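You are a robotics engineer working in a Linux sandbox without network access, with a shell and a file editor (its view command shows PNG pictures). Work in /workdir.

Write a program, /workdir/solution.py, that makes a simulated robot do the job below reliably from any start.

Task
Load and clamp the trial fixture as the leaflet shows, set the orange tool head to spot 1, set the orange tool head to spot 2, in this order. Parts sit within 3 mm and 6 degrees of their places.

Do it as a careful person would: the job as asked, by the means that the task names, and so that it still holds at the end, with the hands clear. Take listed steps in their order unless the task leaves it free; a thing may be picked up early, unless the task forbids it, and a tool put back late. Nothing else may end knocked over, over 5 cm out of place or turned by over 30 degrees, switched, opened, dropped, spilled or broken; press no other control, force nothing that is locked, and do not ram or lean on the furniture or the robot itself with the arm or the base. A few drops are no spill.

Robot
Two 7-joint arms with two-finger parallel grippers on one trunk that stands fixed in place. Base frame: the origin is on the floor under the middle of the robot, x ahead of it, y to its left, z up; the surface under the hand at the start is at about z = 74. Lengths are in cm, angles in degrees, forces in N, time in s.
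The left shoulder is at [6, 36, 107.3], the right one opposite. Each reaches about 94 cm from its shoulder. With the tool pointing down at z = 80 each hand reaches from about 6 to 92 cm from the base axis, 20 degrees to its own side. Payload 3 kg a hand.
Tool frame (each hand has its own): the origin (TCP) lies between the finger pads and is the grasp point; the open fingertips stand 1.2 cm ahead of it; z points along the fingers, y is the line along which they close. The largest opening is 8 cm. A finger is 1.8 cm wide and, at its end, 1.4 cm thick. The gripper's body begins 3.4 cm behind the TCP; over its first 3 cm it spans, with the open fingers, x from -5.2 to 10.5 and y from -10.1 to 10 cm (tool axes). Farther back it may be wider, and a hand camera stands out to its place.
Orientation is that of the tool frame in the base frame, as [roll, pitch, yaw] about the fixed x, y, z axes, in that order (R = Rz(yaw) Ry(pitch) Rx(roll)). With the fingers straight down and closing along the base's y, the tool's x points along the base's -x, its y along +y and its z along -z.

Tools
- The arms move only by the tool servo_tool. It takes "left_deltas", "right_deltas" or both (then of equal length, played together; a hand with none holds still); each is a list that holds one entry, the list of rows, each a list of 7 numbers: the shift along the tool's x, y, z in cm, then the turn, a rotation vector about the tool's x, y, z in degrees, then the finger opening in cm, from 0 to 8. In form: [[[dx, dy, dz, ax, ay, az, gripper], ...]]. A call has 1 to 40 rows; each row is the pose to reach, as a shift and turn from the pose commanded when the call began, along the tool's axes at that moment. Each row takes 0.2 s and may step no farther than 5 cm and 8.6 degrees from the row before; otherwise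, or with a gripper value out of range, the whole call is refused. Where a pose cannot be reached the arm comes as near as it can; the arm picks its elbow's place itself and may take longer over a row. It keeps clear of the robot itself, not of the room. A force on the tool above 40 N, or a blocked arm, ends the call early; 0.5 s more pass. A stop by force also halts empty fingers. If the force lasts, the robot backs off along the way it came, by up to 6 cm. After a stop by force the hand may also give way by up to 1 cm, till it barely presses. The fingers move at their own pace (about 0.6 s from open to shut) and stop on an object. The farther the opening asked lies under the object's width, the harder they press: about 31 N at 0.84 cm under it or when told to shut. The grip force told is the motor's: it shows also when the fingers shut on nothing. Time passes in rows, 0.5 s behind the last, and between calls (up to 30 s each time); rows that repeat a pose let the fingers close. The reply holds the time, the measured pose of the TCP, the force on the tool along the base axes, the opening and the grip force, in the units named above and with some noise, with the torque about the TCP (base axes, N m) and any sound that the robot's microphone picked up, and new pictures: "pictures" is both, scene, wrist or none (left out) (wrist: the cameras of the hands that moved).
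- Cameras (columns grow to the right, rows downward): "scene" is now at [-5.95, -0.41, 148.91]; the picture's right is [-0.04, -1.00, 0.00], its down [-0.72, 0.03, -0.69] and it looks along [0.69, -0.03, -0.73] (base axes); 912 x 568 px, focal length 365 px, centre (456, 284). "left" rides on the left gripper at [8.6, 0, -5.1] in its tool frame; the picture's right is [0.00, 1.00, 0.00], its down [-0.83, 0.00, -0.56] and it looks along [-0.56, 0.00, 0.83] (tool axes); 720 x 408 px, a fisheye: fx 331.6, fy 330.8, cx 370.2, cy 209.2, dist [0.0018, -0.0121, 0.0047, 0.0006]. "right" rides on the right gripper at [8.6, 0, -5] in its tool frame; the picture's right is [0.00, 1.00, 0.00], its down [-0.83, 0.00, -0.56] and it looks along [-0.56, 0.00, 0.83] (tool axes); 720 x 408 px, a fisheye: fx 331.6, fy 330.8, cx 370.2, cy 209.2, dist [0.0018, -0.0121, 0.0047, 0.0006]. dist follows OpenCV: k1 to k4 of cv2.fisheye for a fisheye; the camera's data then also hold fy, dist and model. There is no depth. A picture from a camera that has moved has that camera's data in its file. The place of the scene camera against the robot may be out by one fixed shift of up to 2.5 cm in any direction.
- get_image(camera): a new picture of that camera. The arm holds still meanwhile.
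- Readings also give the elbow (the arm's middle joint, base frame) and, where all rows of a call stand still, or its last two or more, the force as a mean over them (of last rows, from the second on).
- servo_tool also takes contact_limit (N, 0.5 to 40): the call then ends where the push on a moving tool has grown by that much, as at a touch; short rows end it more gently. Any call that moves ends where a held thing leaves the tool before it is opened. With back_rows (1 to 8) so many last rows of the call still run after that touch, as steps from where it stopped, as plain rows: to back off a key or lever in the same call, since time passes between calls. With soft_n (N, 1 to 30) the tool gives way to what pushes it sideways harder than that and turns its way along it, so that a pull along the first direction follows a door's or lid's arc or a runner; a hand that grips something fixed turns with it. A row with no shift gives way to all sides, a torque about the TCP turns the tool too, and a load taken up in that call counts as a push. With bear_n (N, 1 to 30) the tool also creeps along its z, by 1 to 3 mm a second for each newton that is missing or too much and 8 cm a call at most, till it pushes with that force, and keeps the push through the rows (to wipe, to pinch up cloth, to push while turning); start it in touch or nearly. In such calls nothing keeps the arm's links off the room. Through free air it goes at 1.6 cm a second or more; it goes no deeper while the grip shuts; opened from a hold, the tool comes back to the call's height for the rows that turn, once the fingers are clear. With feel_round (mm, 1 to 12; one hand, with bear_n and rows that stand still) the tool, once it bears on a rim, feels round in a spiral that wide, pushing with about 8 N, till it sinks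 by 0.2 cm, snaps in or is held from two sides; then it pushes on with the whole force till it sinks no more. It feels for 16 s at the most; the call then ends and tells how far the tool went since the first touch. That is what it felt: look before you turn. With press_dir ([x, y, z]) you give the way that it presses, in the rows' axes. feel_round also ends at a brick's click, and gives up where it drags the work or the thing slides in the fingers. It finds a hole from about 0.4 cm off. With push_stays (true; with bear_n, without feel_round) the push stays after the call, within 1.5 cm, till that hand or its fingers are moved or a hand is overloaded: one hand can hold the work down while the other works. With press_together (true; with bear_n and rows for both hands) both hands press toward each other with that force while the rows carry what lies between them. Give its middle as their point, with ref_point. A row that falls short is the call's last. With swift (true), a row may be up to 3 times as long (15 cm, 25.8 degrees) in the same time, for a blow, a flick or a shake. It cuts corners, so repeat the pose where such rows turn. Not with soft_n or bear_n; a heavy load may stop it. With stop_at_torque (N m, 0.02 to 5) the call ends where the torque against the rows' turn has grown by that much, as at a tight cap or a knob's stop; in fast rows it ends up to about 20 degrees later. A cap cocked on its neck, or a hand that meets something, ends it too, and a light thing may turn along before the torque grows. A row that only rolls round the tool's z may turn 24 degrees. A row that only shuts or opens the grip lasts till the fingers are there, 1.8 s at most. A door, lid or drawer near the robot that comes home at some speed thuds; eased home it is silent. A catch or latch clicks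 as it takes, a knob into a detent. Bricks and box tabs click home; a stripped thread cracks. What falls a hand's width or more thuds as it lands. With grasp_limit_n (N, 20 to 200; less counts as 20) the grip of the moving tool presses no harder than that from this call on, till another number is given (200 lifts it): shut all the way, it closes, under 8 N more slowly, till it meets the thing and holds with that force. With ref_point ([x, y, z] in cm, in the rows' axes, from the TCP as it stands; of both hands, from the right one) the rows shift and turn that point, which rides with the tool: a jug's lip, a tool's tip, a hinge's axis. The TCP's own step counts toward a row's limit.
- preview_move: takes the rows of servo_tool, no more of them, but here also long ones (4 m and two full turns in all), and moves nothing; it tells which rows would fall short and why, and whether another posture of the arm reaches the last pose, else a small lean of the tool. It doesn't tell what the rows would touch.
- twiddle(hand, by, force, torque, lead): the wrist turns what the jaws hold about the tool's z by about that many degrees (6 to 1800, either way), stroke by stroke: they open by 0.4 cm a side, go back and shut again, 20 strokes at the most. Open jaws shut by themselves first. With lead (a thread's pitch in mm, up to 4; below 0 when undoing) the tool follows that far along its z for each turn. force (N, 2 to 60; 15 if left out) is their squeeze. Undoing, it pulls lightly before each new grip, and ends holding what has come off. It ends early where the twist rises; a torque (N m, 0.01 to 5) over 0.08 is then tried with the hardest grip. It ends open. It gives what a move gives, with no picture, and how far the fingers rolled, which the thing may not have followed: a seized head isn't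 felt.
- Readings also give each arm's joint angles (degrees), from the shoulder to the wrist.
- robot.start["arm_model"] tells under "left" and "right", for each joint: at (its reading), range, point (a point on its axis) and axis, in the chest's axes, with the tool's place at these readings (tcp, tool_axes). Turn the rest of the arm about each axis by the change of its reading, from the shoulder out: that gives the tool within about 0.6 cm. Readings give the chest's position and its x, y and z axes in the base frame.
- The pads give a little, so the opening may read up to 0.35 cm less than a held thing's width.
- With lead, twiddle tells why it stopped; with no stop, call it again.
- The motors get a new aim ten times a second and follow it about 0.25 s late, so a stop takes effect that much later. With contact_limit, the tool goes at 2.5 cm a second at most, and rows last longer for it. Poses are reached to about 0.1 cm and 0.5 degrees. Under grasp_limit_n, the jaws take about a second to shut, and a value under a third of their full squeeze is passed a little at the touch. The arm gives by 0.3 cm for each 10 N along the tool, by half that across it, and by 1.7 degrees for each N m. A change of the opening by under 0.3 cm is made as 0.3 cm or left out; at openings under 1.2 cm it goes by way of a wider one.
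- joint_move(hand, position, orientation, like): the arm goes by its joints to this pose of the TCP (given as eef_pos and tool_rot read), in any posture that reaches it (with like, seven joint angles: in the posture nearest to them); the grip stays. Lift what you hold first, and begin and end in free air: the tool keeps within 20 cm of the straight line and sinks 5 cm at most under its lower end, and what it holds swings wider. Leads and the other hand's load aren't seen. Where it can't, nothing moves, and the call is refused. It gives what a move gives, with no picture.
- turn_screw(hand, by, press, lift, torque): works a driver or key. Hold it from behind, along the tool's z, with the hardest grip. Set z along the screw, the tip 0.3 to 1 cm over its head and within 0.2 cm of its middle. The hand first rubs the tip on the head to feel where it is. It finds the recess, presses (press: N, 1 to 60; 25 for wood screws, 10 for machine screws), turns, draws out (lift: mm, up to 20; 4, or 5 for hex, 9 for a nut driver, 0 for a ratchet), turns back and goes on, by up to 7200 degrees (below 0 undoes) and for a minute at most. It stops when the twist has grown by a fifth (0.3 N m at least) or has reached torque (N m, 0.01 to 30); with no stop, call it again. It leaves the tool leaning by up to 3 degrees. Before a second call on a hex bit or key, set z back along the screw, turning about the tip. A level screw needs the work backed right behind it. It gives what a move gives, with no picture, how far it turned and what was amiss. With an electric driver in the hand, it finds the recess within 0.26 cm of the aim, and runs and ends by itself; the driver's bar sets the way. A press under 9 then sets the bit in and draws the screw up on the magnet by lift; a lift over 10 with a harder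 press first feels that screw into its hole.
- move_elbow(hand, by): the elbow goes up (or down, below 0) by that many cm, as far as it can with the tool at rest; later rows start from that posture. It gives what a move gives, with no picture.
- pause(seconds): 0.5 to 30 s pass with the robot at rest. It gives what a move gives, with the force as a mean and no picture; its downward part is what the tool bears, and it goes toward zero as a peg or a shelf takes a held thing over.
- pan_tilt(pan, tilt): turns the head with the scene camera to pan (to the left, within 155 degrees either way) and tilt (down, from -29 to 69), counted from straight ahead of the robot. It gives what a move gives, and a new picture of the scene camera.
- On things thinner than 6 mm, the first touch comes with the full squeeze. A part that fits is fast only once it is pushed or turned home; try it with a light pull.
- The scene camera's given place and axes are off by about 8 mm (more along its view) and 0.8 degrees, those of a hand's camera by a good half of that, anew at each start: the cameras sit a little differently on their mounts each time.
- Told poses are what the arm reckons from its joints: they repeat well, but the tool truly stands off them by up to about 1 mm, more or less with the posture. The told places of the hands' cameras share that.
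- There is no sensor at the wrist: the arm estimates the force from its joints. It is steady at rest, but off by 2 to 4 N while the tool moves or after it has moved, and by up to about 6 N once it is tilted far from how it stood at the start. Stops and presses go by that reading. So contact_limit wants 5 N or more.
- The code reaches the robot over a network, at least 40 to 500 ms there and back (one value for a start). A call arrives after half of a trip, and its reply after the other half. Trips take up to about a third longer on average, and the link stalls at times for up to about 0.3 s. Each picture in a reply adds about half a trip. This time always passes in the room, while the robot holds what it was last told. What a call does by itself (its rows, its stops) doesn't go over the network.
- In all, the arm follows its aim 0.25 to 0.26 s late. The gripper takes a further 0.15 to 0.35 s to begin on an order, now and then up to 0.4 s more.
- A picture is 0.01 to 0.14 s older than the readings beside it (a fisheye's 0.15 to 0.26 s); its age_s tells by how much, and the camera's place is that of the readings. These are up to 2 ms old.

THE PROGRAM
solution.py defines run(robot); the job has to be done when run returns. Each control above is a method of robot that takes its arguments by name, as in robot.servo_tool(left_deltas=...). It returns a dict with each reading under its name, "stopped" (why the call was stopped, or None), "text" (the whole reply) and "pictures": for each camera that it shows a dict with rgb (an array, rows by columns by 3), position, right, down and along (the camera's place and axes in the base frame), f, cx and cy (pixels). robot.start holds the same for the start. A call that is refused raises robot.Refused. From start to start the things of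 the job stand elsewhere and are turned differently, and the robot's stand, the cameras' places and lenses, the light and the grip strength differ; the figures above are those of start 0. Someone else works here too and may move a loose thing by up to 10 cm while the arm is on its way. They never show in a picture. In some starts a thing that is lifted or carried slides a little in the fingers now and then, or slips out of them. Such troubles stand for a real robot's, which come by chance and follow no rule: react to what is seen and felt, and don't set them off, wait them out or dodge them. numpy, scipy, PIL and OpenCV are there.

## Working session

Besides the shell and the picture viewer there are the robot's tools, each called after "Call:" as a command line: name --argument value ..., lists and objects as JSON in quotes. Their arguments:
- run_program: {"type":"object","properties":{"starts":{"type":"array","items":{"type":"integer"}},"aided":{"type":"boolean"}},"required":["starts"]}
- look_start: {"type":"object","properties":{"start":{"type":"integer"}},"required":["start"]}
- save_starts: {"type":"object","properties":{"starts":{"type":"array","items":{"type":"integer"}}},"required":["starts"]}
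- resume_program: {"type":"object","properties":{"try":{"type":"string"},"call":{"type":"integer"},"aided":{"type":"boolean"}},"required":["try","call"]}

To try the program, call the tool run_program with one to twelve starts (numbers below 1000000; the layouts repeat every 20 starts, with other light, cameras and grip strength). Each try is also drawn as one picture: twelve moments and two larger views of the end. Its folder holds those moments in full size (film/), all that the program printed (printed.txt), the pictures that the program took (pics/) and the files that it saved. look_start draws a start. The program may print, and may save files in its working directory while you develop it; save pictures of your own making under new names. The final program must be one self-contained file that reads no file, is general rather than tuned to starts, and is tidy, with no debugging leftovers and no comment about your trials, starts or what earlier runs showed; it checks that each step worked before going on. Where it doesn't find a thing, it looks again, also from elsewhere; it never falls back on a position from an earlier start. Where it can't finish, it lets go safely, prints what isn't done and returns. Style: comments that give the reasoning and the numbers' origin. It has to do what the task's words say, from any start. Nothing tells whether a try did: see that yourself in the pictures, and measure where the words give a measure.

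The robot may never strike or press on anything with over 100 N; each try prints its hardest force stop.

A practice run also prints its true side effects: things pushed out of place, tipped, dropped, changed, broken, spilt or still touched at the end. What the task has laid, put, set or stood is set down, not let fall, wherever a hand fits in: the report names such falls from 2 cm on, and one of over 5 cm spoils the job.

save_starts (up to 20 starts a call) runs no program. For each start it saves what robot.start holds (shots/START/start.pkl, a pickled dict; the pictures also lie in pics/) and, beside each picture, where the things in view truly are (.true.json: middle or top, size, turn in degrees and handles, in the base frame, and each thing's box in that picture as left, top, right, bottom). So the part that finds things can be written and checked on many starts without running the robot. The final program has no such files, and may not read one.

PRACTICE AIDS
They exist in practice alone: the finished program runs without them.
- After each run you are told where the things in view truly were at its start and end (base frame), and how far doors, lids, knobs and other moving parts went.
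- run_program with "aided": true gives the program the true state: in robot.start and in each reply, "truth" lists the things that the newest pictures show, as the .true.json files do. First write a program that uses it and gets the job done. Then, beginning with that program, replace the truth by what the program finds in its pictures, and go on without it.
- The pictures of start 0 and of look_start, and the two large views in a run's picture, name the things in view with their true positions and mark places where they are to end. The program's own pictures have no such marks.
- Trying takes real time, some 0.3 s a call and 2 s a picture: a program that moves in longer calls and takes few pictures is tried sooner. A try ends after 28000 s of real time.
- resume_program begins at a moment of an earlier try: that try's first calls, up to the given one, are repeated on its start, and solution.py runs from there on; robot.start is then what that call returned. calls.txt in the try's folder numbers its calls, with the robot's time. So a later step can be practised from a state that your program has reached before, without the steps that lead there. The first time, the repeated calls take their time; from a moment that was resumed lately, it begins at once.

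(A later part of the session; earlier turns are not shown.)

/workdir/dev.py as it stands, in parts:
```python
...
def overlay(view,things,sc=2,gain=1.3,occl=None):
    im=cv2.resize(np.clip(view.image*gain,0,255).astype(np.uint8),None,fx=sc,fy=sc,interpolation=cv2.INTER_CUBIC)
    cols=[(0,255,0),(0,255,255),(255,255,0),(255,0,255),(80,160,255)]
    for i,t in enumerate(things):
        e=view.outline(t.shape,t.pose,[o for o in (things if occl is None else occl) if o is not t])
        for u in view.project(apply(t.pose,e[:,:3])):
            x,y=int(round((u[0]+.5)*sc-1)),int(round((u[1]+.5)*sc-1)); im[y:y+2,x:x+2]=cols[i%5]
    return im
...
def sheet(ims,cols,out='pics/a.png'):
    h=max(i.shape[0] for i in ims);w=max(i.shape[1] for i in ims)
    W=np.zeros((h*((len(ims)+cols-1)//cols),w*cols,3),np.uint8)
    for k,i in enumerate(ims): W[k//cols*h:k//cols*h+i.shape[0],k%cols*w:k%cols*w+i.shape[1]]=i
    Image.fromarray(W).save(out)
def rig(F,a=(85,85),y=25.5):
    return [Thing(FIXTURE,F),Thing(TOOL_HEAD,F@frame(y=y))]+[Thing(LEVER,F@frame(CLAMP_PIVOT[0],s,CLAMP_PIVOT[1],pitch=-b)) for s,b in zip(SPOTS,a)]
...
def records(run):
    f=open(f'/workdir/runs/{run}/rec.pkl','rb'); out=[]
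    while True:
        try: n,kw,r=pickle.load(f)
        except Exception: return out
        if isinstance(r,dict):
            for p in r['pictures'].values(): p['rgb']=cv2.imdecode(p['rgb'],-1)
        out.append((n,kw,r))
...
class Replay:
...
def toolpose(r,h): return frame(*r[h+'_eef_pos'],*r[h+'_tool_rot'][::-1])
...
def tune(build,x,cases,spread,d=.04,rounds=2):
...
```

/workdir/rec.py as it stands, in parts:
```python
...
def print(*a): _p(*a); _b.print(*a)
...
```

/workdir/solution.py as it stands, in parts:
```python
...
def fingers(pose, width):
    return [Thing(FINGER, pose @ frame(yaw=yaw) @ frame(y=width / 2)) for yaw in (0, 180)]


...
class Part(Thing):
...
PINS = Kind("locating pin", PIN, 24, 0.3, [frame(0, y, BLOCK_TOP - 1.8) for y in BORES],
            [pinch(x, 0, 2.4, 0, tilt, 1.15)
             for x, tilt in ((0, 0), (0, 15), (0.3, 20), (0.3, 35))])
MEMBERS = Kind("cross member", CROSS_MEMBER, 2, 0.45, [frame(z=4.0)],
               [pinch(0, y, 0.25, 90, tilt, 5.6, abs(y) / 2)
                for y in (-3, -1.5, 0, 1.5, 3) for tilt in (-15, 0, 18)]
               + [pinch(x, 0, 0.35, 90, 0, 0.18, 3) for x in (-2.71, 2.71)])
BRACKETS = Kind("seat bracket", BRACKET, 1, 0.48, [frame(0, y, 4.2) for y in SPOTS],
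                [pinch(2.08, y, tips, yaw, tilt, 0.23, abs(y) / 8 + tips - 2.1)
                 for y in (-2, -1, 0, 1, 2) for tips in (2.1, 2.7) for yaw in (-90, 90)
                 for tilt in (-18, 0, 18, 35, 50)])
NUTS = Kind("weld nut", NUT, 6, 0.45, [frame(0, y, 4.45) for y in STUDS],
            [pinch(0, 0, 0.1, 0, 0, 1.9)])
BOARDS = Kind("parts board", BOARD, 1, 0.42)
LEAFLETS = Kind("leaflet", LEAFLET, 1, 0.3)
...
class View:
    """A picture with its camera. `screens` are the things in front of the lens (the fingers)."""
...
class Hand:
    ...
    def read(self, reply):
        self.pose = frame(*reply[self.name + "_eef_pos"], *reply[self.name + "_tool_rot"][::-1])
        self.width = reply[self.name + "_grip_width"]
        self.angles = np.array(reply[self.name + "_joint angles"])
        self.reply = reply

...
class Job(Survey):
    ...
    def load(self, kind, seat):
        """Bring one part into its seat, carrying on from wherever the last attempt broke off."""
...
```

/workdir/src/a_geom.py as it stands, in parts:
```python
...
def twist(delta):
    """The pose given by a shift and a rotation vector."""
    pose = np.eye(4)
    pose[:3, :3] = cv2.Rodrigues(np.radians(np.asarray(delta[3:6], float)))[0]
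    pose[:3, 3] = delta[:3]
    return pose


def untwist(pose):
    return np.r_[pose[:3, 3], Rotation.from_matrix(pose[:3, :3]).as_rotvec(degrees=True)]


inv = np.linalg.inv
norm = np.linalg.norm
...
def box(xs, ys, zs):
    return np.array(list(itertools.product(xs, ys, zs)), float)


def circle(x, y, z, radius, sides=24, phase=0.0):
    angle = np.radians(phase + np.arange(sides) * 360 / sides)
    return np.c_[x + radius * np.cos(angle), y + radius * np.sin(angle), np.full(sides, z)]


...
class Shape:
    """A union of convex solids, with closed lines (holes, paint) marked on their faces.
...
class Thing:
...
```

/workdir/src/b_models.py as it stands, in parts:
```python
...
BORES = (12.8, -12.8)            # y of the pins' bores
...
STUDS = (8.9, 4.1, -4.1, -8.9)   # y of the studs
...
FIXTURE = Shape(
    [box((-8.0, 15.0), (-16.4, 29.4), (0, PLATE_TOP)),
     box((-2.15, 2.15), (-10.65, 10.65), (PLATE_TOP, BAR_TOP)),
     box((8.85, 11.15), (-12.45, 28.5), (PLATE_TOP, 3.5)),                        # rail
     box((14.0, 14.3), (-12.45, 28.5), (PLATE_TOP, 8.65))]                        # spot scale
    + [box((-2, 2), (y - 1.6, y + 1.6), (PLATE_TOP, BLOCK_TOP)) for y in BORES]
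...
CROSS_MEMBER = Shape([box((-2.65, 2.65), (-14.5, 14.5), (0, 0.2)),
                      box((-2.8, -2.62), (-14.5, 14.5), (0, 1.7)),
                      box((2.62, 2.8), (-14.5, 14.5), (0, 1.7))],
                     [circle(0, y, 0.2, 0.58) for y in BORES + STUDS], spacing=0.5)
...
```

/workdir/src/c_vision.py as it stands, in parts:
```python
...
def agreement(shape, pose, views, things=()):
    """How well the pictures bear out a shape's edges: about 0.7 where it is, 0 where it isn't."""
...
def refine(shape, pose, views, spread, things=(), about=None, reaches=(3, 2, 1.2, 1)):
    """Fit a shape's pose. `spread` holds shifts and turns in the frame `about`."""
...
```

View /workdir/runs/008_start20/film.png

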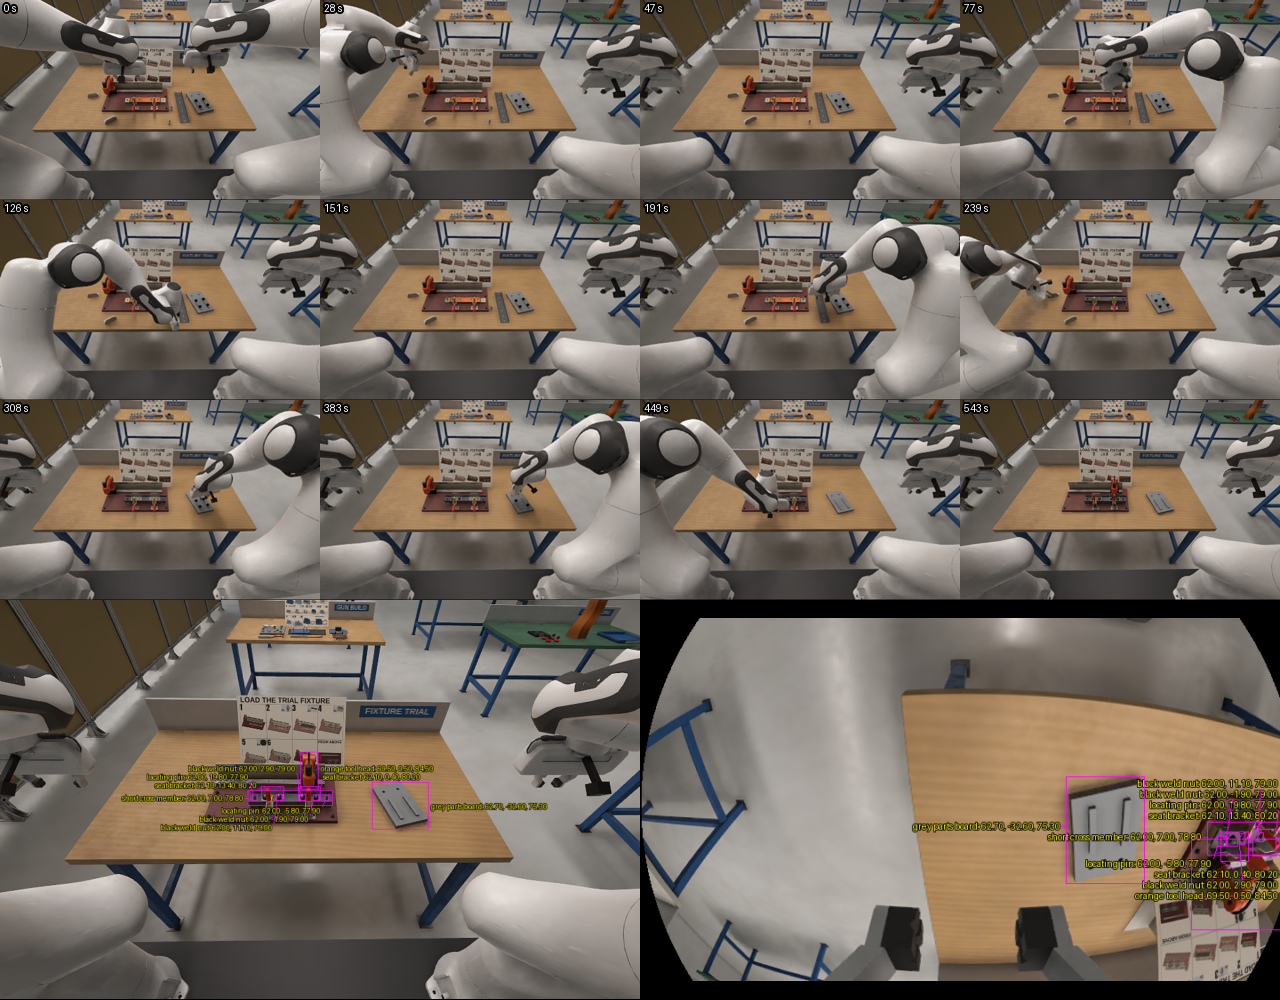

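```bash
cd /workdir && cat > lg.sh <<'E'
#!/bin/sh
# lg.sh run pattern before after [max]
grep -v 'match.* 1$' /workdir/runs/$1/log.txt | grep -m ${5:-1} -B $3 -A $4 -- "$2" | sed 's/ j \[[^]]*\]//; s/, /,/g; s/  */ /g; s/contact_limit/cl/; s/pictures=wrist/PIC/; s/; the commanded pose is now the measured one//' | cut -c1-210
E
chmod +x lg.sh; ./lg.sh 008_start31 'did not come' 12 0 2; echo; ./lg.sh 008_start22 'did not come' 8 0;  ./lg.sh 008_start22 'load weld nut 4' 10 24
```

```text
 . seat [ 0.05 -0.02 -0.07 -0.13 -0.01 0.03]
 . choose seat bracket 7.26 right [2.08 2. 4.12] [46.43 11.6 78.1 ] yaw 89.9 tilt 18.0
 # 94 259.1 l [40.05,56.07,106.02] [-179.9,-0.1,-180.0] w 1.63 f [0.4,1.2,2.2] 
 # 95 264.4 r [46.27,11.69,86.26] [179.8,-17.9,-90.1] w 1.55 f [-1.9,-0.5,1.9] 
 # 96 265.4 r [46.26,11.69,86.27] [179.8,-17.9,-90.1] w 1.55 f [-1.9,-0.5,1.9] PIC 
 . match seat bracket [ 43.6 11.01 73.97 -0. -0. -30.14] 0.71 1 1.2
 # 97 267.4 r [46.37,11.69,81.07] [179.8,-17.9,-90.1] w 1.55 f [-1.0,-0.2,0.9] 
 # 98 268.4 r [46.38,11.69,81.09] [179.8,-17.9,-90.1] w 1.55 f [-0.9,-0.1,0.9] PIC 
 . match seat bracket [ 43.59 11.04 73.96 0. -0. -30.12] 0.64 1 0.4
 # 99 270.8 r [46.41,11.68,78.95] [-179.8,-17.9,-89.9] w 1.55 f [-0.8,-1.1,1.6] cl=6 stopped in row 7 (right hand): the force on the tool changed by as much as was asked; the commanded pose now lies on the row'
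 # 100 272.2 r [46.41,11.68,78.96] [-179.8,-17.9,-89.9] w 1.55 f [-0.9,-1.0,1.6] 
 # 101 274.0 r [46.39,11.7,82.96] [-179.8,-17.9,-89.9] w 1.55 f [-0.7,-0.3,0.4] 
load seat bracket 2: the seat bracket did not come between the fingers as it should
--
 . stock ('eaflet',84.3,-0.8,74.1,16.2) (' board',51.5,-34.2,74.0,3.8) ('ld nut',51.7,-37.2,76.6,55.3) ('ld nut',51.3,-31.2,76.6,37.3) ('ld nut',45.3,-31.6,76.6,4.4) ('ld nut',45.7,-37.6,76.6,20.4) ('racket',43
 . choose seat bracket 7.44 right [2.08 2. 4.12] [46.56 11.54 78.12] yaw 89.21 tilt 18.0
 # 108 302.9 l [39.99,56.04,105.99] [179.9,0.0,180.0] w 8.01 f [0.1,0.3,-1.3] 
 # 109 308.4 r [46.58,11.63,86.41] [-179.7,-17.8,-91.1] w 1.55 f [-1.4,-0.2,0.9] 
 # 110 309.4 r [46.59,11.63,86.43] [-179.7,-17.8,-91.1] w 1.55 f [-1.4,-0.2,0.9] PIC 
 . match seat bracket [ 43.71 10.97 73.98 -0. -0. -30.84] 0.7 1 1.2
 # 111 311.4 r [46.51,11.61,81.03] [179.8,-17.8,-90.4] w 1.55 f [-1.9,-1.2,0.9] 
 # 112 312.3 r [46.51,11.61,81.04] [179.8,-17.7,-90.5] w 1.55 f [-1.9,-1.2,0.9] PIC 
 . match seat bracket [ 43.71 10.99 73.96 0. -0. -30.9 ] 0.57 1 0.4
 # 113 314.7 r [46.54,11.6,78.85] [179.8,-18.2,-90.5] w 1.55 f [-0.5,-0.3,0.9] cl=6 stopped in row 7 (right hand): the force on the tool changed by as much as was asked; the commanded pose now lies on the row's
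 # 114 316.1 r [46.53,11.62,78.87] [179.9,-18.2,-91.0] w 1.55 f [-0.6,0.2,1.1] 
 # 115 317.9 r [46.48,11.59,82.87] [179.9,-18.2,-91.0] w 1.55 f [-1.2,0.0,1.7] 
load seat bracket 2: the seat bracket did not come between the fingers as it should

 # 104 274.8 l [37.05,11.09,85.58] [-179.6,-34.8,92.8] w 1.63 f [-0.4,1.2,1.0] PIC 
 . match seat bracket [ 37.74 13.96 73.97 -0. -0. -147.12] 0.78 1 1.2
 # 105 276.5 l [37.04,11.14,80.59] [179.8,-35.0,92.7] w 1.63 f [-1.1,0.4,0.3] 
 # 106 277.2 l [37.05,11.15,80.59] [179.9,-35.0,92.7] w 1.63 f [-1.1,0.4,0.3] PIC 
 . match seat bracket [ 37.76 13.94 73.96 -0. -0. -147.05] 0.73 1 0.4
 # 107 279.3 l [37.12,11.15,78.7] [179.9,-35.0,93.2] w 1.63 f [-0.9,1.4,0.5] cl=6 stopped in row 7 (left hand): the force on the tool changed by as much as was asked; the commanded pose now lies on the row's li
 # 108 280.5 l [37.14,11.14,78.71] [179.9,-35.0,93.2] w 1.63 f [-0.8,1.4,0.4] 
 # 109 282.0 l [37.12,11.14,82.7] [179.9,-35.0,93.2] w 1.63 f [-1.8,1.8,-1.6] 
load seat bracket 2: the seat bracket did not come between the fingers as it should
 . choose weld nut 3.45 left [0. 0. 1.3] [ 45.64 -17.94 77.84] yaw -63.3 tilt 0.0
 # 177 442.3 l [45.62,-17.9,85.81] [179.9,0.1,116.8] w 3.25 f [-0.7,-0.4,2.5] 
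 # 178 443.1 l [45.63,-17.88,85.76] [-180.0,0.1,116.8] w 3.25 f [0.1,-0.1,2.7] PIC 
 . match weld nut [ 45.71 -18. 76.55 0. -0. 58.1 ] 0.56 1 1.2
 # 179 444.8 l [45.71,-18.03,80.86] [-180.0,-0.1,117.6] w 3.25 f [2.0,-0.4,2.1] 
 # 180 445.5 l [45.72,-18.02,80.87] [-180.0,0.0,117.6] w 3.25 f [2.0,-0.4,2.1] PIC 
 . match weld nut [ 45.72 -17.99 76.57 0. -0. 57.55] 0.69 1 0.4
 # 181 447.8 l [45.73,-18.0,77.88] [-180.0,0.0,117.7] w 3.25 f [0.5,-0.3,0.8] cl=6 
 # 182 449.4 l [45.74,-17.99,77.87] [-180.0,0.0,117.7] w 1.86 f [0.3,-0.5,0.5] 
 # 183 451.0 l [45.72,-17.95,78.95] [-180.0,0.0,117.7] w 0.0 f [-0.4,-0.7,-1.6] stopped in row 4 (left hand): the held thing left the tool 
load weld nut 4: the left arm stopped short: stopped in row 4 (left hand): the held thing left the tool
 # 184 456.7 l [39.95,56.0,106.1] [-179.9,0.0,179.9] w 0.0 f [-0.3,-0.2,0.1] 
 # 185 459.9 r [45.32,-18.55,93.92] [-179.8,-20.1,-176.0] w 7.97 f [-0.5,0.0,-1.0] 
 # 186 460.7 r [45.34,-18.6,93.91] [-179.9,-20.0,-176.1] w 7.97 f [-1.0,-0.2,-1.0] PIC 
 # 187 463.9 r [39.99,-56.04,105.96] [179.7,-0.1,-180.0] w 7.97 f [-0.8,0.0,-1.2] 
 # 188 468.1 r [46.6,-21.91,93.44] [179.9,-10.3,-85.3] w 7.97 f [-0.5,0.0,0.8] 
 # 189 468.9 r [46.59,-21.93,93.44] [179.9,-10.3,-85.3] w 7.97 f [-0.5,0.0,0.8] PIC 
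 . match parts board [ 45.32 -14.95 74. 0. -0. 6.67] 0.83 2 0.6
 . stock ('eaflet',80.0,30.8,74.0,-15.0) (' board',45.3,-14.9,74.0,6.7) ('ld nut',45.6,-17.9,76.6,57.4)
 . choose weld nut 3.32 left [0. 0. 1.3] [ 45.61 -17.92 77.91] yaw -62.57 tilt 0.0
 # 190 473.6 r [39.86,-56.03,105.99] [179.8,0.0,179.9] w 7.97 f [-0.1,-0.3,-1.2] 
 # 191 479.1 l [45.73,-17.85,85.67] [-179.8,-0.1,117.6] w 3.3 f [0.0,0.0,2.0] 
 # 192 479.9 l [45.76,-17.82,85.68] [-179.8,0.0,117.6] w 3.3 f [0.1,0.1,1.9] PIC 
 . match weld nut [ 45.65 -17.92 76.6 0. -0. 57.45] 0.56 1 1.2
 # 193 481.6 l [45.63,-17.98,80.92] [179.7,0.0,117.6] w 3.3 f [-0.2,0.9,1.2] 
 # 194 482.4 l [45.63,-17.98,80.93] [179.7,0.0,117.6] w 3.3 f [0.0,0.9,1.0] PIC 
 . match weld nut [ 45.65 -17.9 76.6 0. -0. 57.98] 0.69 1 0.4
 # 195 484.6 l [45.69,-17.85,77.9] [-179.8,-0.1,117.6] w 3.3 f [-1.5,-0.8,1.0] cl=6 
 # 196 486.2 l [45.7,-17.84,77.91] [-179.8,-0.1,117.6] w 1.86 f [-1.0,0.1,0.9] 
 # 197 487.6 l [45.72,-17.93,78.99] [-179.8,-0.1,117.6] w 1.86 f [-0.9,-0.7,-1.9] 
 # 198 492.7 l [51.88,13.09,83.87] [180.0,0.1,180.0] w 1.86 f [-1.7,-0.9,1.5] 
 # 199 493.4 l [51.9,13.11,83.88] [-179.9,0.1,-179.9] w 1.86 f [-1.7,-0.7,1.4] PIC 
 . hold same [-0.01 -0. -0.04 -0.03 -0.01 -0.01] 0.36 slid [ 0.01 -0. -0.06 -0.03 0.19 -0. ] 0.36
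 . aim [52.02 13.08 79.77] 0.17 0.23
 # 200 495.2 l [52.01,13.1,82.29] [-179.9,0.1,-179.9] w 1.86 f [-0.6,-0.1,2.8] 
```

```bash
cd /workdir && ./lg.sh 008_start20 ' left [-0-9]' 7 3 2;  ./lg.sh 008_start22 'feel_round' 6 4; for r in 20 22 31 37; do grep -h '\. left' runs/008_start$r/log.txt | sed 's/  */ /g;s/ . left//' | tr '\n' ' '; echo; done; grep -h -A1 'hold same' runs/008_start{22,37}/log.txt | sed -n '7,8p;34,35p'; grep -h 'head\|clamp' runs/008_start{22,37}/log.txt
```

```text
 # 45 127.7 l [43.98,-9.32,78.65] [180.0,0.0,105.0] w 1.07 f [-0.1,0.1,-2.5] 
 # 46 133.5 l [61.93,19.76,83.44] [179.8,-0.1,60.4] w 1.1 f [-0.6,-1.6,-1.3] 
 # 47 134.3 l [61.93,19.77,83.46] [179.8,-0.1,60.4] w 1.1 f [-0.6,-1.7,-1.2] PIC 
 . hold same [-0.02 0.01 0.01 0. -0.18 -0. ] 0.42 slid [ 0.02 0.01 -0.01 0. -0.99 0. ] 0.42
 . aim [62.04 19.81 79.41] 0.13 0.43
 # 48 135.9 l [62.01,19.76,81.96] [-179.8,0.0,59.5] w 1.1 f [0.5,1.3,0.0] 
 # 49 138.9 l [62.03,19.73,79.69] [-179.8,0.1,60.0] w 1.1 f [0.2,-1.0,-3.0] cl=6 stopped in row 12 (left hand): the force on the tool changed by as much as was asked; the commanded pose now lies on the row's li
 . left 0.38 [-0.01 -0.08 0.28]
 # 50 140.4 l [62.03,19.73,79.69] [-179.8,0.1,60.0] w 2.51 f [0.3,-0.1,-2.4] 
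 # 51 142.4 l [62.07,19.8,85.66] [-179.8,0.1,60.0] w 2.51 f [0.9,-0.7,0.1] 
 # 52 143.2 l [62.07,19.79,85.64] [-179.8,0.1,60.0] w 2.51 f [0.9,-0.7,0.1] PIC 
--
 # 62 167.8 r [62.0,-5.86,83.37] [-180.0,0.0,-90.4] w 1.1 f [-1.5,-0.7,0.1] 
 # 63 168.6 r [62.0,-5.86,83.38] [-180.0,0.0,-90.4] w 1.1 f [-1.4,-0.6,0.1] PIC 
 . hold same [-0.02 0. 0.05 -0.08 -0.18 -0. ] 0.62 slid [-0.09 0. 0.11 -0.07 -0.29 -0. ] 0.63
 . aim [61.98 -5.85 79.42] 0.05 0.51
 # 64 170.3 r [61.98,-5.85,81.89] [180.0,0.0,-89.9] w 1.1 f [0.1,1.1,0.6] 
 # 65 172.1 r [61.99,-5.77,81.06] [180.0,0.0,-89.9] w 1.1 f [-0.4,1.6,-0.4] cl=6 stopped in row 6 (right hand): the force on the tool changed by as much as was asked; the commanded pose now lies on the row's li
 # 66 180.3 r [62.0,-5.64,79.37] [179.7,-0.2,-89.8] w 1.1 f [-0.6,-0.1,1.4] bear_n=10 feel_round=3 stopped in row 3 (right hand): it sank and bears again,or is held from two sides 
 . left -0.05 [ 0.02 0.21 -0.05]
 # 67 181.9 r [62.0,-5.64,79.37] [179.8,-0.2,-89.9] w 2.51 f [0.0,0.8,0.3] 
 # 68 183.9 r [62.04,-5.62,85.33] [179.8,-0.2,-89.9] w 2.51 f [-0.3,0.8,1.1] 
 # 69 184.8 r [62.04,-5.62,85.32] [179.8,-0.2,-89.9] w 2.51 f [-0.2,0.7,1.1] PIC 
 # 46 142.0 l [52.02,34.81,83.4] [179.5,-0.1,59.9] w 1.1 f [0.1,0.2,2.6] 
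 # 47 142.8 l [52.03,34.79,83.42] [179.5,-0.1,59.9] w 1.1 f [0.0,0.3,2.6] PIC 
 . hold same [-0.02 -0. -0.01 0.03 -0.15 0. ] 0.31 slid [ 0.04 -0. -0.05 0.04 -1.13 0. ] 0.32
 . aim [52.09 34.88 79.44] 0.11 0.49
 # 48 144.5 l [52.05,34.86,81.92] [-179.9,-0.2,60.3] w 1.1 f [-0.1,-1.3,2.5] 
 # 49 146.3 l [52.1,34.88,81.11] [-180.0,-0.3,60.2] w 1.1 f [0.7,-0.1,1.9] cl=6 stopped in row 7 (left hand): the force on the tool changed by as much as was asked; the commanded pose now lies on the row's line
 # 50 149.8 l [52.05,34.83,79.36] [179.9,-0.4,60.3] w 1.1 f [-0.2,0.1,2.4] bear_n=10 feel_round=3 stopped in row 3 (left hand): it sank and bears again,or is held from two sides 
 . left -0.08 [-0.04 -0.05 -0.08]
 # 51 151.3 l [52.05,34.83,79.36] [179.9,-0.4,60.3] w 2.59 f [-0.2,0.4,1.5] 
 # 52 153.3 l [52.06,34.89,85.32] [179.9,-0.4,60.2] w 2.59 f [0.1,0.8,1.2] 
 # 53 154.1 l [52.06,34.89,85.31] [179.9,-0.4,60.2] w 2.59 f [0.0,0.7,1.4] PIC 
 0.38 [-0.01 -0.08 0.28]  -0.05 [ 0.02 0.21 -0.05]  -0.04 [ 0.01 -0.02 -0.14]  0.13 [ 0.01 -0.03 0.03]  0.09 [-0.01 -0.03 -0.01]  0.17 [-0.01 0.02 0.07]  0.14 [-0.02 -0.01 0.04]  0.16 [-0.01 -0.03 0.06]  0.17 [-0.01 -0.02 0.07] 
 -0.08 [-0.04 -0.05 -0.08]  0.05 [ 0.03 0.08 -0.05]  -0.03 [-0.05 -0.07 -0.13]  0.07 [ 0.05 0.02 -0.03]  0.07 [ 0.01 0.01 -0.03]  0.13 [ 0.04 -0.01 0.03]  0.12 [-0.04 -0.01 0.02]  0.09 [ 0.08 0.01 -0.01]  0.11 [0.03 0. 0.01] 
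 0.09 [-0.01 0.03 -0.01]  0.06 [-0.01 0.01 -0.04]  -0.07 [-0.02 0. -0.17]  0.1 [ 0.04 -0.04 0. ] 
 0.11 [-0.05 -0.06 0.01]  0.03 [ 0.02 0.06 -0.07]  0.03 [ 0.01 -0.02 -0.07]  0.02 [ 0. 0. -0.08]  0.07 [ 0.02 0.02 -0.03]  0.18 [-0. 0. 0.08]  0.14 [0.04 0.02 0.04]  0.1 [-0.03 0.02 -0. ]  0.1 [ 0.01 -0.01 0. ] 
  . hold same [-0.01  0.   -0.01 -0.   -0.1  -0.03] 0.57 slid [-0.02  0.01 -0.01  0.02 -0.12 -0.04] 0.53
  . aim [54.73 22.14 79.73] 0.09 0.44
  . hold same [-0.01 -0.02  0.04  0.18 -0.12  0.12] 0.69 slid [-0.01 -0.02  0.05  0.02 -0.26  0.12] 0.7
  . aim [64.71 11.8  79.73] 0.16 0.45
  . clamp 0 [0.55 0.4  0.21 0.1  0.03 0.03 0.06 0.08]
  . clamp 0 [0.53 0.36 0.2  0.11 0.02 0.01 0.03 0.06]
  . head 6.51 6.57 0.37
  . head -6.52 -6.42 0.36
  . clamp 0 [0.59 0.49 0.28 0.13 0.08 0.07 0.09 0.1 ]
  . clamp 0 [0.61 0.49 0.28 0.18 0.08 0.07 0.08 0.08]
  . head 6.5 6.54 0.39
  . head -6.51 -6.43 0.39
```

```bash
cd /workdir && cat > t17.py <<'E'
from dev import *
for run in ('008_start20','008_start37'):
  R=records(run)
  for h in ('left','right'):
    cmd=toolpose(R[0][2],h); E=[]; prev=cmd; D=[]
    for n,kw,r in R[1:]:
        if h+'_deltas' in kw:
            row=kw[h+'_deltas'][0][-1]; cmd=cmd@twist(row); m=toolpose(r,h)
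            if r['stopped']: cmd=m; E.append(None)
            else: E.append((norm(row[:3]),(m-cmd)[:3,3],(m-prev@twist(row))[:3,3]))
            prev=m
        elif kw.get('hand')==h: cmd=prev=toolpose(r,h); E.append(None)
    if run.endswith('20') and h=='right':
        for e in E[:24]: print(e and (round(e[0],1),e[1],e[2]))
    for lo,hi in ((0,.01),(.01,6),(6,200)):
        S=[e for e in E if e and lo<=e[0]<hi]; print(run,h,lo,len(S),np.std([e[1] for e in S],0).round(3).tolist(),np.std([e[2] for e in S],0).round(3).tolist())
print([r['text'] for n,kw,r in R[1:] if r['stopped']][0][:900])
E
python t17.py | sed 's/np.float64//;s/array//g'
```

```text
008_start20 left 0 38 [0.06, 0.037, 0.063] [0.01, 0.031, 0.036]
008_start20 left 0.01 23 [0.028, 0.027, 0.062] [0.056, 0.042, 0.051]
008_start20 left 6 38 [0.063, 0.05, 0.069] [0.09, 0.075, 0.086]
((34.5), ([-0.07, -0.04, -0.01]), ([-0.07, -0.04, -0.01]))
None
((60.0), ([-0.06,  0.02, -0.05]), ([-0.06,  0.02, -0.05]))
((0.0), ([-0.05, -0.01, -0.06]), ([ 0.01, -0.03, -0.01]))
((60.0), ([-0.  , -0.02, -0.  ]), ([ 0.28, -0.03,  0.3 ]))
((69.4), ([-0.04,  0.02, -0.01]), ([-0.12,  0.06, -0.04]))
((0.0), ([-0.03,  0.  , -0.  ]), ([ 0.01, -0.02,  0.01]))
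((69.4), ([-0.07,  0.02,  0.03]), ([-0.05,  0.02,  0.04]))
((63.9), ([-0.03,  0.  , -0.02]), ([-0.2 ,  0.08, -0.03]))
((0.0), ([-0.03, -0.04, -0.  ]), ([ 0.  , -0.04,  0.02]))
((4.7), ([ 0.  ,  0.04, -0.  ]), ([ 0.03,  0.08, -0.  ]))
((0.0), ([ 0.  ,  0.04, -0.01]), ([ 0.  ,  0.  , -0.01]))
((60.6), ([-0.08, -0.  ,  0.01]), ([-0.03, -0.06,  0.03]))
None
((55.1), ([-0.04, -0.03, -0.03]), ([-0.04, -0.03, -0.03]))
((0.0), ([-0.05, -0.04, -0.03]), ([-0.01, -0.01,  0.  ]))
((55.0), ([-0.07, -0.05,  0.01]), ([-0.02, -0.01,  0.04]))
((41.0), ([-0.04,  0.06,  0.02]), ([0.13, 0.01, 0.06]))
((0.0), ([-0.05,  0.04,  0.02]), ([-0.01, -0.02,  0.  ]))
((18.9), ([-0.08, -0.02, -0.02]), ([-0.02, -0.17, -0.03]))
((0.0), ([-0.06, -0.01, -0.03]), ([ 0.02,  0.01, -0.01]))
((27.6), ([-0.05, -0.06,  0.04]), ([ 0.07, -0.09,  0.03]))
((51.6), ([-0.2 , -0.  , -0.12]), ([-0.07,  0.07, -0.04]))
((0.0), ([-0.2 , -0.02, -0.12]), ([ 0.  , -0.02,  0.  ]))
008_start20 right 0 43 [0.076, 0.028, 0.061] [0.01, 0.014, 0.014]
008_start20 right 0.01 33 [0.086, 0.031, 0.071] [0.033, 0.036, 0.077]
008_start20 right 6 30 [0.063, 0.034, 0.045] [0.093, 0.059, 0.09]
008_start37 left 0 43 [0.072, 0.034, 0.118] [0.011, 0.023, 0.013]
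008_start37 left 0.01 29 [0.04, 0.031, 0.1] [0.038, 0.042, 0.06]
008_start37 left 6 37 [0.076, 0.036, 0.116] [0.12, 0.044, 0.094]
008_start37 right 0 37 [0.072, 0.041, 0.066] [0.019, 0.017, 0.032]
008_start37 right 0.01 26 [0.082, 0.045, 0.083] [0.032, 0.035, 0.051]
008_start37 right 6 30 [0.08, 0.039, 0.071] [0.117, 0.075, 0.12]
time: 158.1
left_eef_pos: [61.98, 24.76, 79.37]
left_tool_rot: [-179.9, -0.3, 59.9]
left_contact_force: [1.3, -2.3, 1.6]
left_ft_torque: [0.06, 0.18, -0.03]
left_grip_width: 1.08
left_grasp_force: 44.2
left_joint angles: [-17.9, 35.0, 27.8, 120.3, -31.2, 31.8, -87.5]
left_elbow: [30.09, 39.78, 129.0]
right_eef_pos: [40.03, -56.03, 105.92]
right_tool_rot: [179.9, 0.0, -179.9]
right_contact_force: [0.2, -0.5, 2.2]
right_ft_torque: [-0.03, -0.04, 0.03]
right_grip_width: 8.0
right_grasp_force: 0.1
right_joint angles: [-31.8, -26.0, 1.3, 147.0, 0.7, 59.1, -31.1]
right_elbow: [0.61, -32.4, 139.31]
left joints allow a turn about the tool's z of: [140.0, -260.0]
chest position: [0.0, 0.02, 107.29]
chest axes: [[1.0, 0.0, 0.0], [0.0, 1.0, 0.0], [0.0, 0.0, 1.0]]
head pan, tilt: [8.3, 45.3]
stopped in row 12 (left hand): the force on the tool changed by as much as was asked; the commanded pose now 
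```

```bash
cd /workdir && cat > rp.py <<'E'
"""Collect (event, kind, pose, picture index, eye, ...) from a run by replaying its own solution.py"""
from dev import *
def events(run):
    f=f'/workdir/runs/{run}/ev.pkl'
    if os.path.exists(f): return pickle.load(open(f,'rb'))
    src=open(f'/workdir/runs/{run}/solution.py').read().split('# ---- development recorder')[0]; G={}; exec(src,G)
    rb=Replay(run); ev=[]
    def hook(*a):
        L=sys._getframe(1).f_locals; job=L['self']; up=sys._getframe(2).f_code.co_name
        e=dict(what=a[0],up=up,n=rb.n,origin=job.origin,eyes={h.name:h.eye for h in job.hands},clamps=dict(job.clamps),head=job.head,
               loose=[(p.kind.name,p.pose) for p in job.loose],loaded=[(p.kind.name,p.pose) for p in job.loaded])
        if a[0]=='match':
            if up not in('pick','check_seat'): return
            e.update(kind=L['kind'].name,pose=L['pose'])
        elif a[0]=='hold same': e.update(kind=L['part'].kind.name,pose=L['same'],hold=L['hand'].hold)
        ev.append(e)
    G['dbg']=hook; G['print']=lambda *a:None
    try: G['run'](rb)
    except (AssertionError,IndexError) as e: print('diverged',run,e)
    pickle.dump(ev,open(f,'wb')); return ev
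KN={k.name:k for k in (PINS,MEMBERS,BRACKETS,NUTS,BOARDS,LEAFLETS)}
_R={}
def evview(run,e,n=None):
    if run not in _R: _R[run]=records(run)
    name,kw,r=_R[run][n or e['n']]; h='left' if 'left_deltas' in kw else 'right'; T=toolpose(r,h)
    v=View(r['pictures'][h],T@e['eyes'][h],fingers(T,r[h+'_grip_width'])); v.tool=T; v.hand=h; v.width=r[h+'_grip_width']; return v
def evthings(e):
    return rig(e['origin'],list(e['clamps'].values()),e['head'])+[Part(KN[k],p) for k,p in e['loose']+e['loaded'] if not('pose' in e and k==e['kind'] and norm(p[:3,3]-e['pose'][:3,3])<1.5)]
if __name__=='__main__':
    for r in sys.argv[1:]: print(r,len(events(r)))
E
export OMP_NUM_THREADS=1 OPENBLAS_NUM_THREADS=1; time (python rp.py 008_start20 008_start22 & python rp.py 008_start37 008_start31; wait)
cat > t18.py <<'E'
from rp import *
ims=[]
for run in ('008_start20','008_start37'):
  for e in events(run):
    if e.get('kind')=='cross member' and (e['what']!='match' or e['up']=='check_seat'):
        v=evview(run,e); ims.append(overlay(v,[Part(KN[e['kind']],e['pose'])],2,1.4,evthings(e))[100:700,250:1200][::-1,::-1])
sheet(ims,2)
E
python t18.py
```

```text
008_start20 80
008_start22 89
008_start37 79
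008_start31 58
real	1m17.833s
user	2m23.953s
sys	0m1.095s
```

View /workdir/pics/a.png

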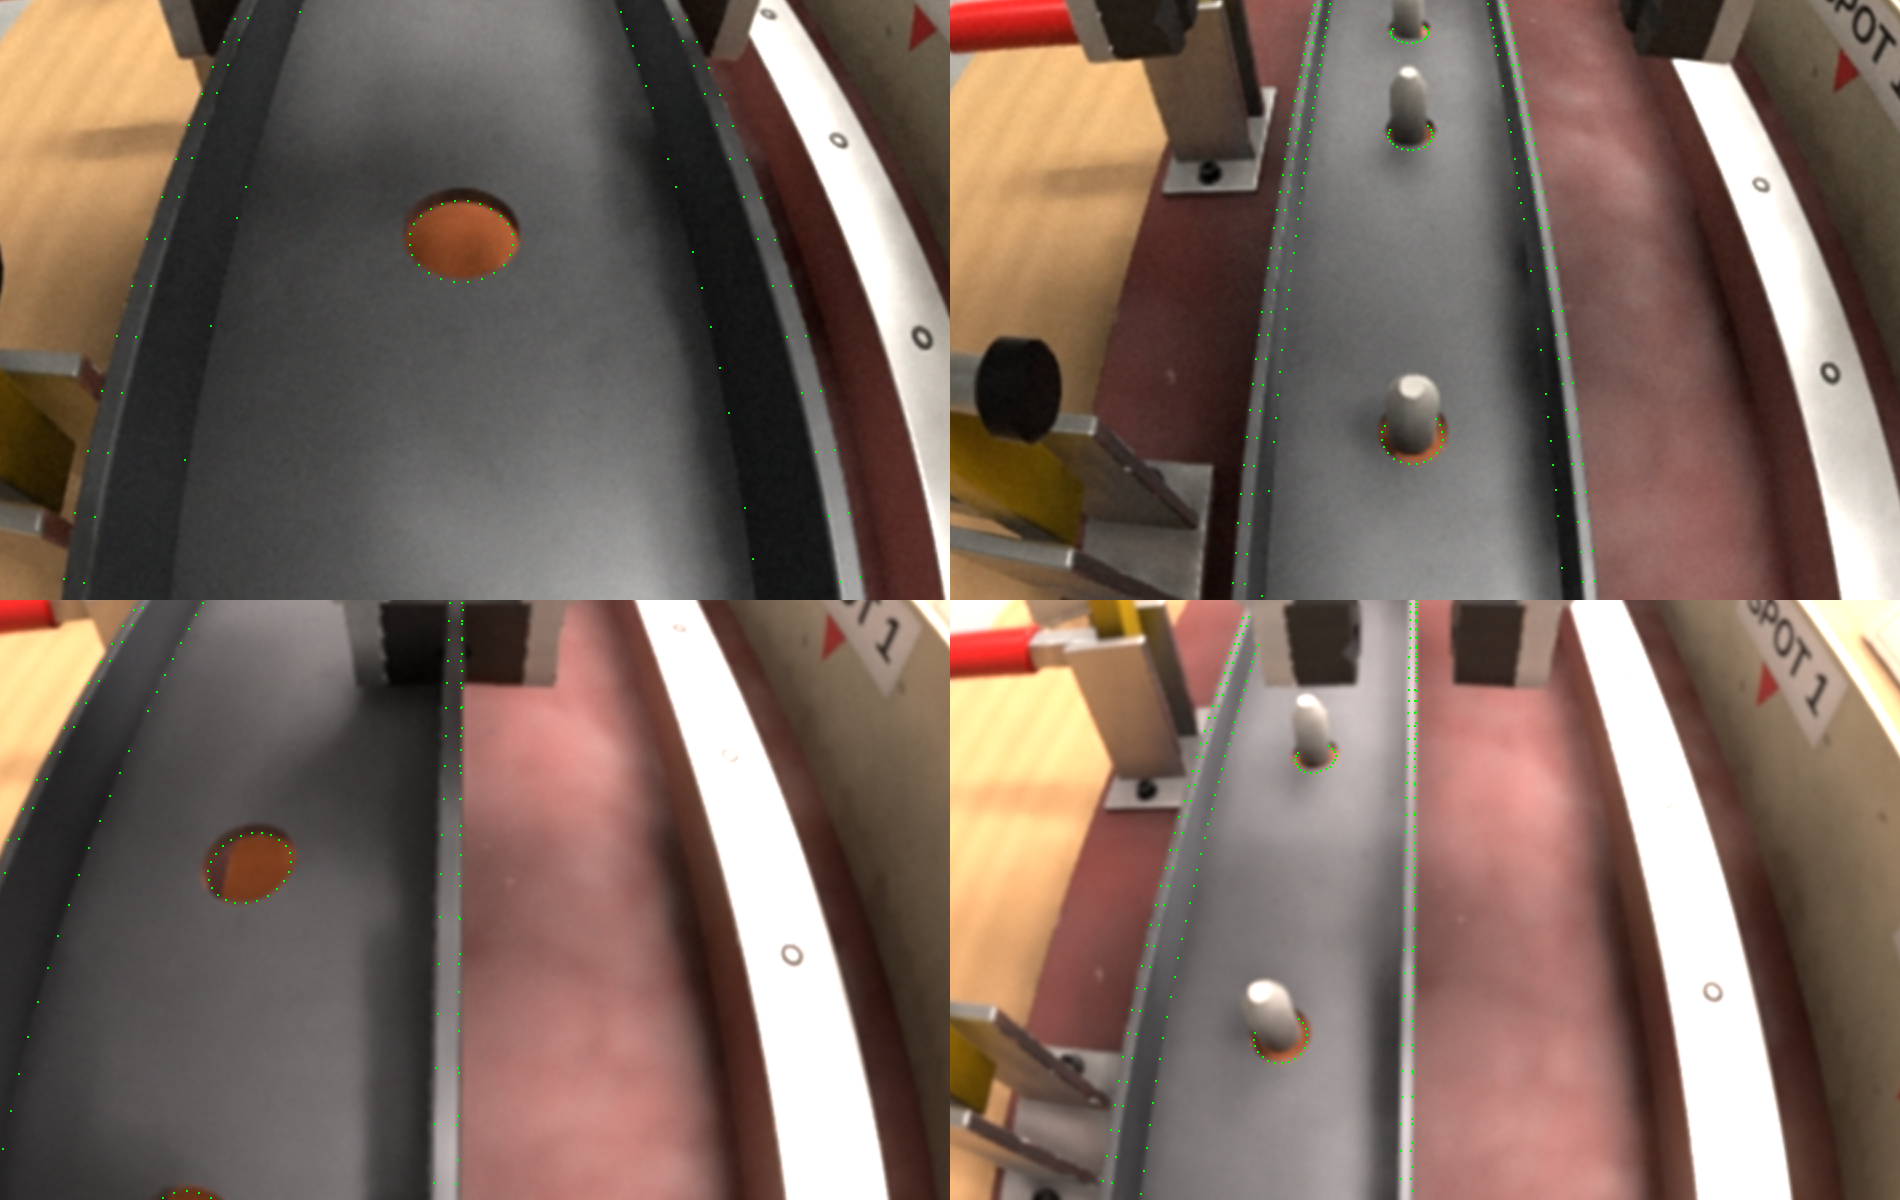

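```bash
cd /workdir && cat > t19.py <<'E'
from rp import *
runs=[f'008_start{s}' for s in (20,22,31,37)]
def cases(kind,up,z):
    out=[]
    for run in runs:
        for e in events(run):
            if e.get('kind')==kind and e['up']==up:
                p=e['pose'].copy()
                if z is not None: p[2,3]=e['origin'][2,3]+z
                out.append((p,[evview(run,e)],evthings(e)))
    return out
def cm(w,t,h,f,r): return Shape([box((-w+t-.03,w-t+.03),(-14.5,14.5),(0,f)),box((-w,-w+t),(-14.5,14.5),(0,h)),box((w-t,w),(-14.5,14.5),(0,h))],[circle(0,y,f,r) for y in BORES+STUDS],spacing=.5)
x=tune(cm,[2.8,.2,1.6,.2,.6],cases('cross member','pick',0),[1,1,.002,.01,.01,3],.03,3)
for p,V,th in cases('cross member','check_seat',None):
    F=refine(FIXTURE,th[0].pose,V,[.1,.1,.06,.04,.04,.1],th[1:]+[Thing(CROSS_MEMBER,p)]); q=refine(cm(*x),p,V,[.1,.1,.2,.3,.3,3],th); print(untwist(inv(F)@q),agreement(cm(*x),q,V,th))
E
python t19.py; python - <<'E'
import json
for t in json.load(open('/workdir/shots/0/pics/000_scene.true.json'))['things']: print({k:v for k,v in t.items() if k in('name','size','foot_top_z')})
E
```

```text
[2.8, 0.26, 1.635, 0.2, 0.66] 0.647
[2.8, 0.249, 1.626, 0.186, 0.651] 0.581
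[2.797, 0.239, 1.617, 0.181, 0.65] 0.546
[ 0.05  0.04  3.97  0.13  0.01 -0.12] 0.793521379100281
[-0.06 -0.03  4.01 -0.3   0.16 -0.04] 0.6253910883928537
[ 0.01 -0.06  3.98  0.15 -0.15  0.01] 0.750248935307998
[ 0.05 -0.07  3.99  0.17 -0.09  0.09] 0.8052793729391375
{'name': 'locating pin', 'size': [1.8, 1.8, 4.3], 'foot_top_z': [74.0, 78.3]}
{'name': 'seat bracket', 'size': [7.6, 4.3, 4.0], 'foot_top_z': [74.0, 78.0]}
{'name': 'locating pin', 'size': [1.8, 1.8, 4.3], 'foot_top_z': [74.0, 78.3]}
{'name': 'seat bracket', 'size': [7.6, 4.3, 4.0], 'foot_top_z': [74.0, 78.0]}
{'name': 'short cross member', 'size': [29.0, 5.6, 1.7], 'foot_top_z': [74.0, 75.7]}
{'name': 'black weld nut', 'size': [1.9, 2.2, 1.0], 'foot_top_z': [76.6, 77.5]}
{'name': 'black weld nut', 'size': [1.9, 2.2, 1.0], 'foot_top_z': [76.6, 77.5]}
{'name': 'black weld nut', 'size': [1.9, 2.2, 1.0], 'foot_top_z': [76.6, 77.5]}
{'name': 'black weld nut', 'size': [1.9, 2.2, 1.0], 'foot_top_z': [76.6, 77.5]}
{'name': 'orange tool head'}
{'name': 'left toggle clamp'}
{'name': 'right toggle clamp'}
{'name': 'grey parts board', 'size': [12.4, 20.0, 2.6], 'foot_top_z': [74.0, 76.6]}
```

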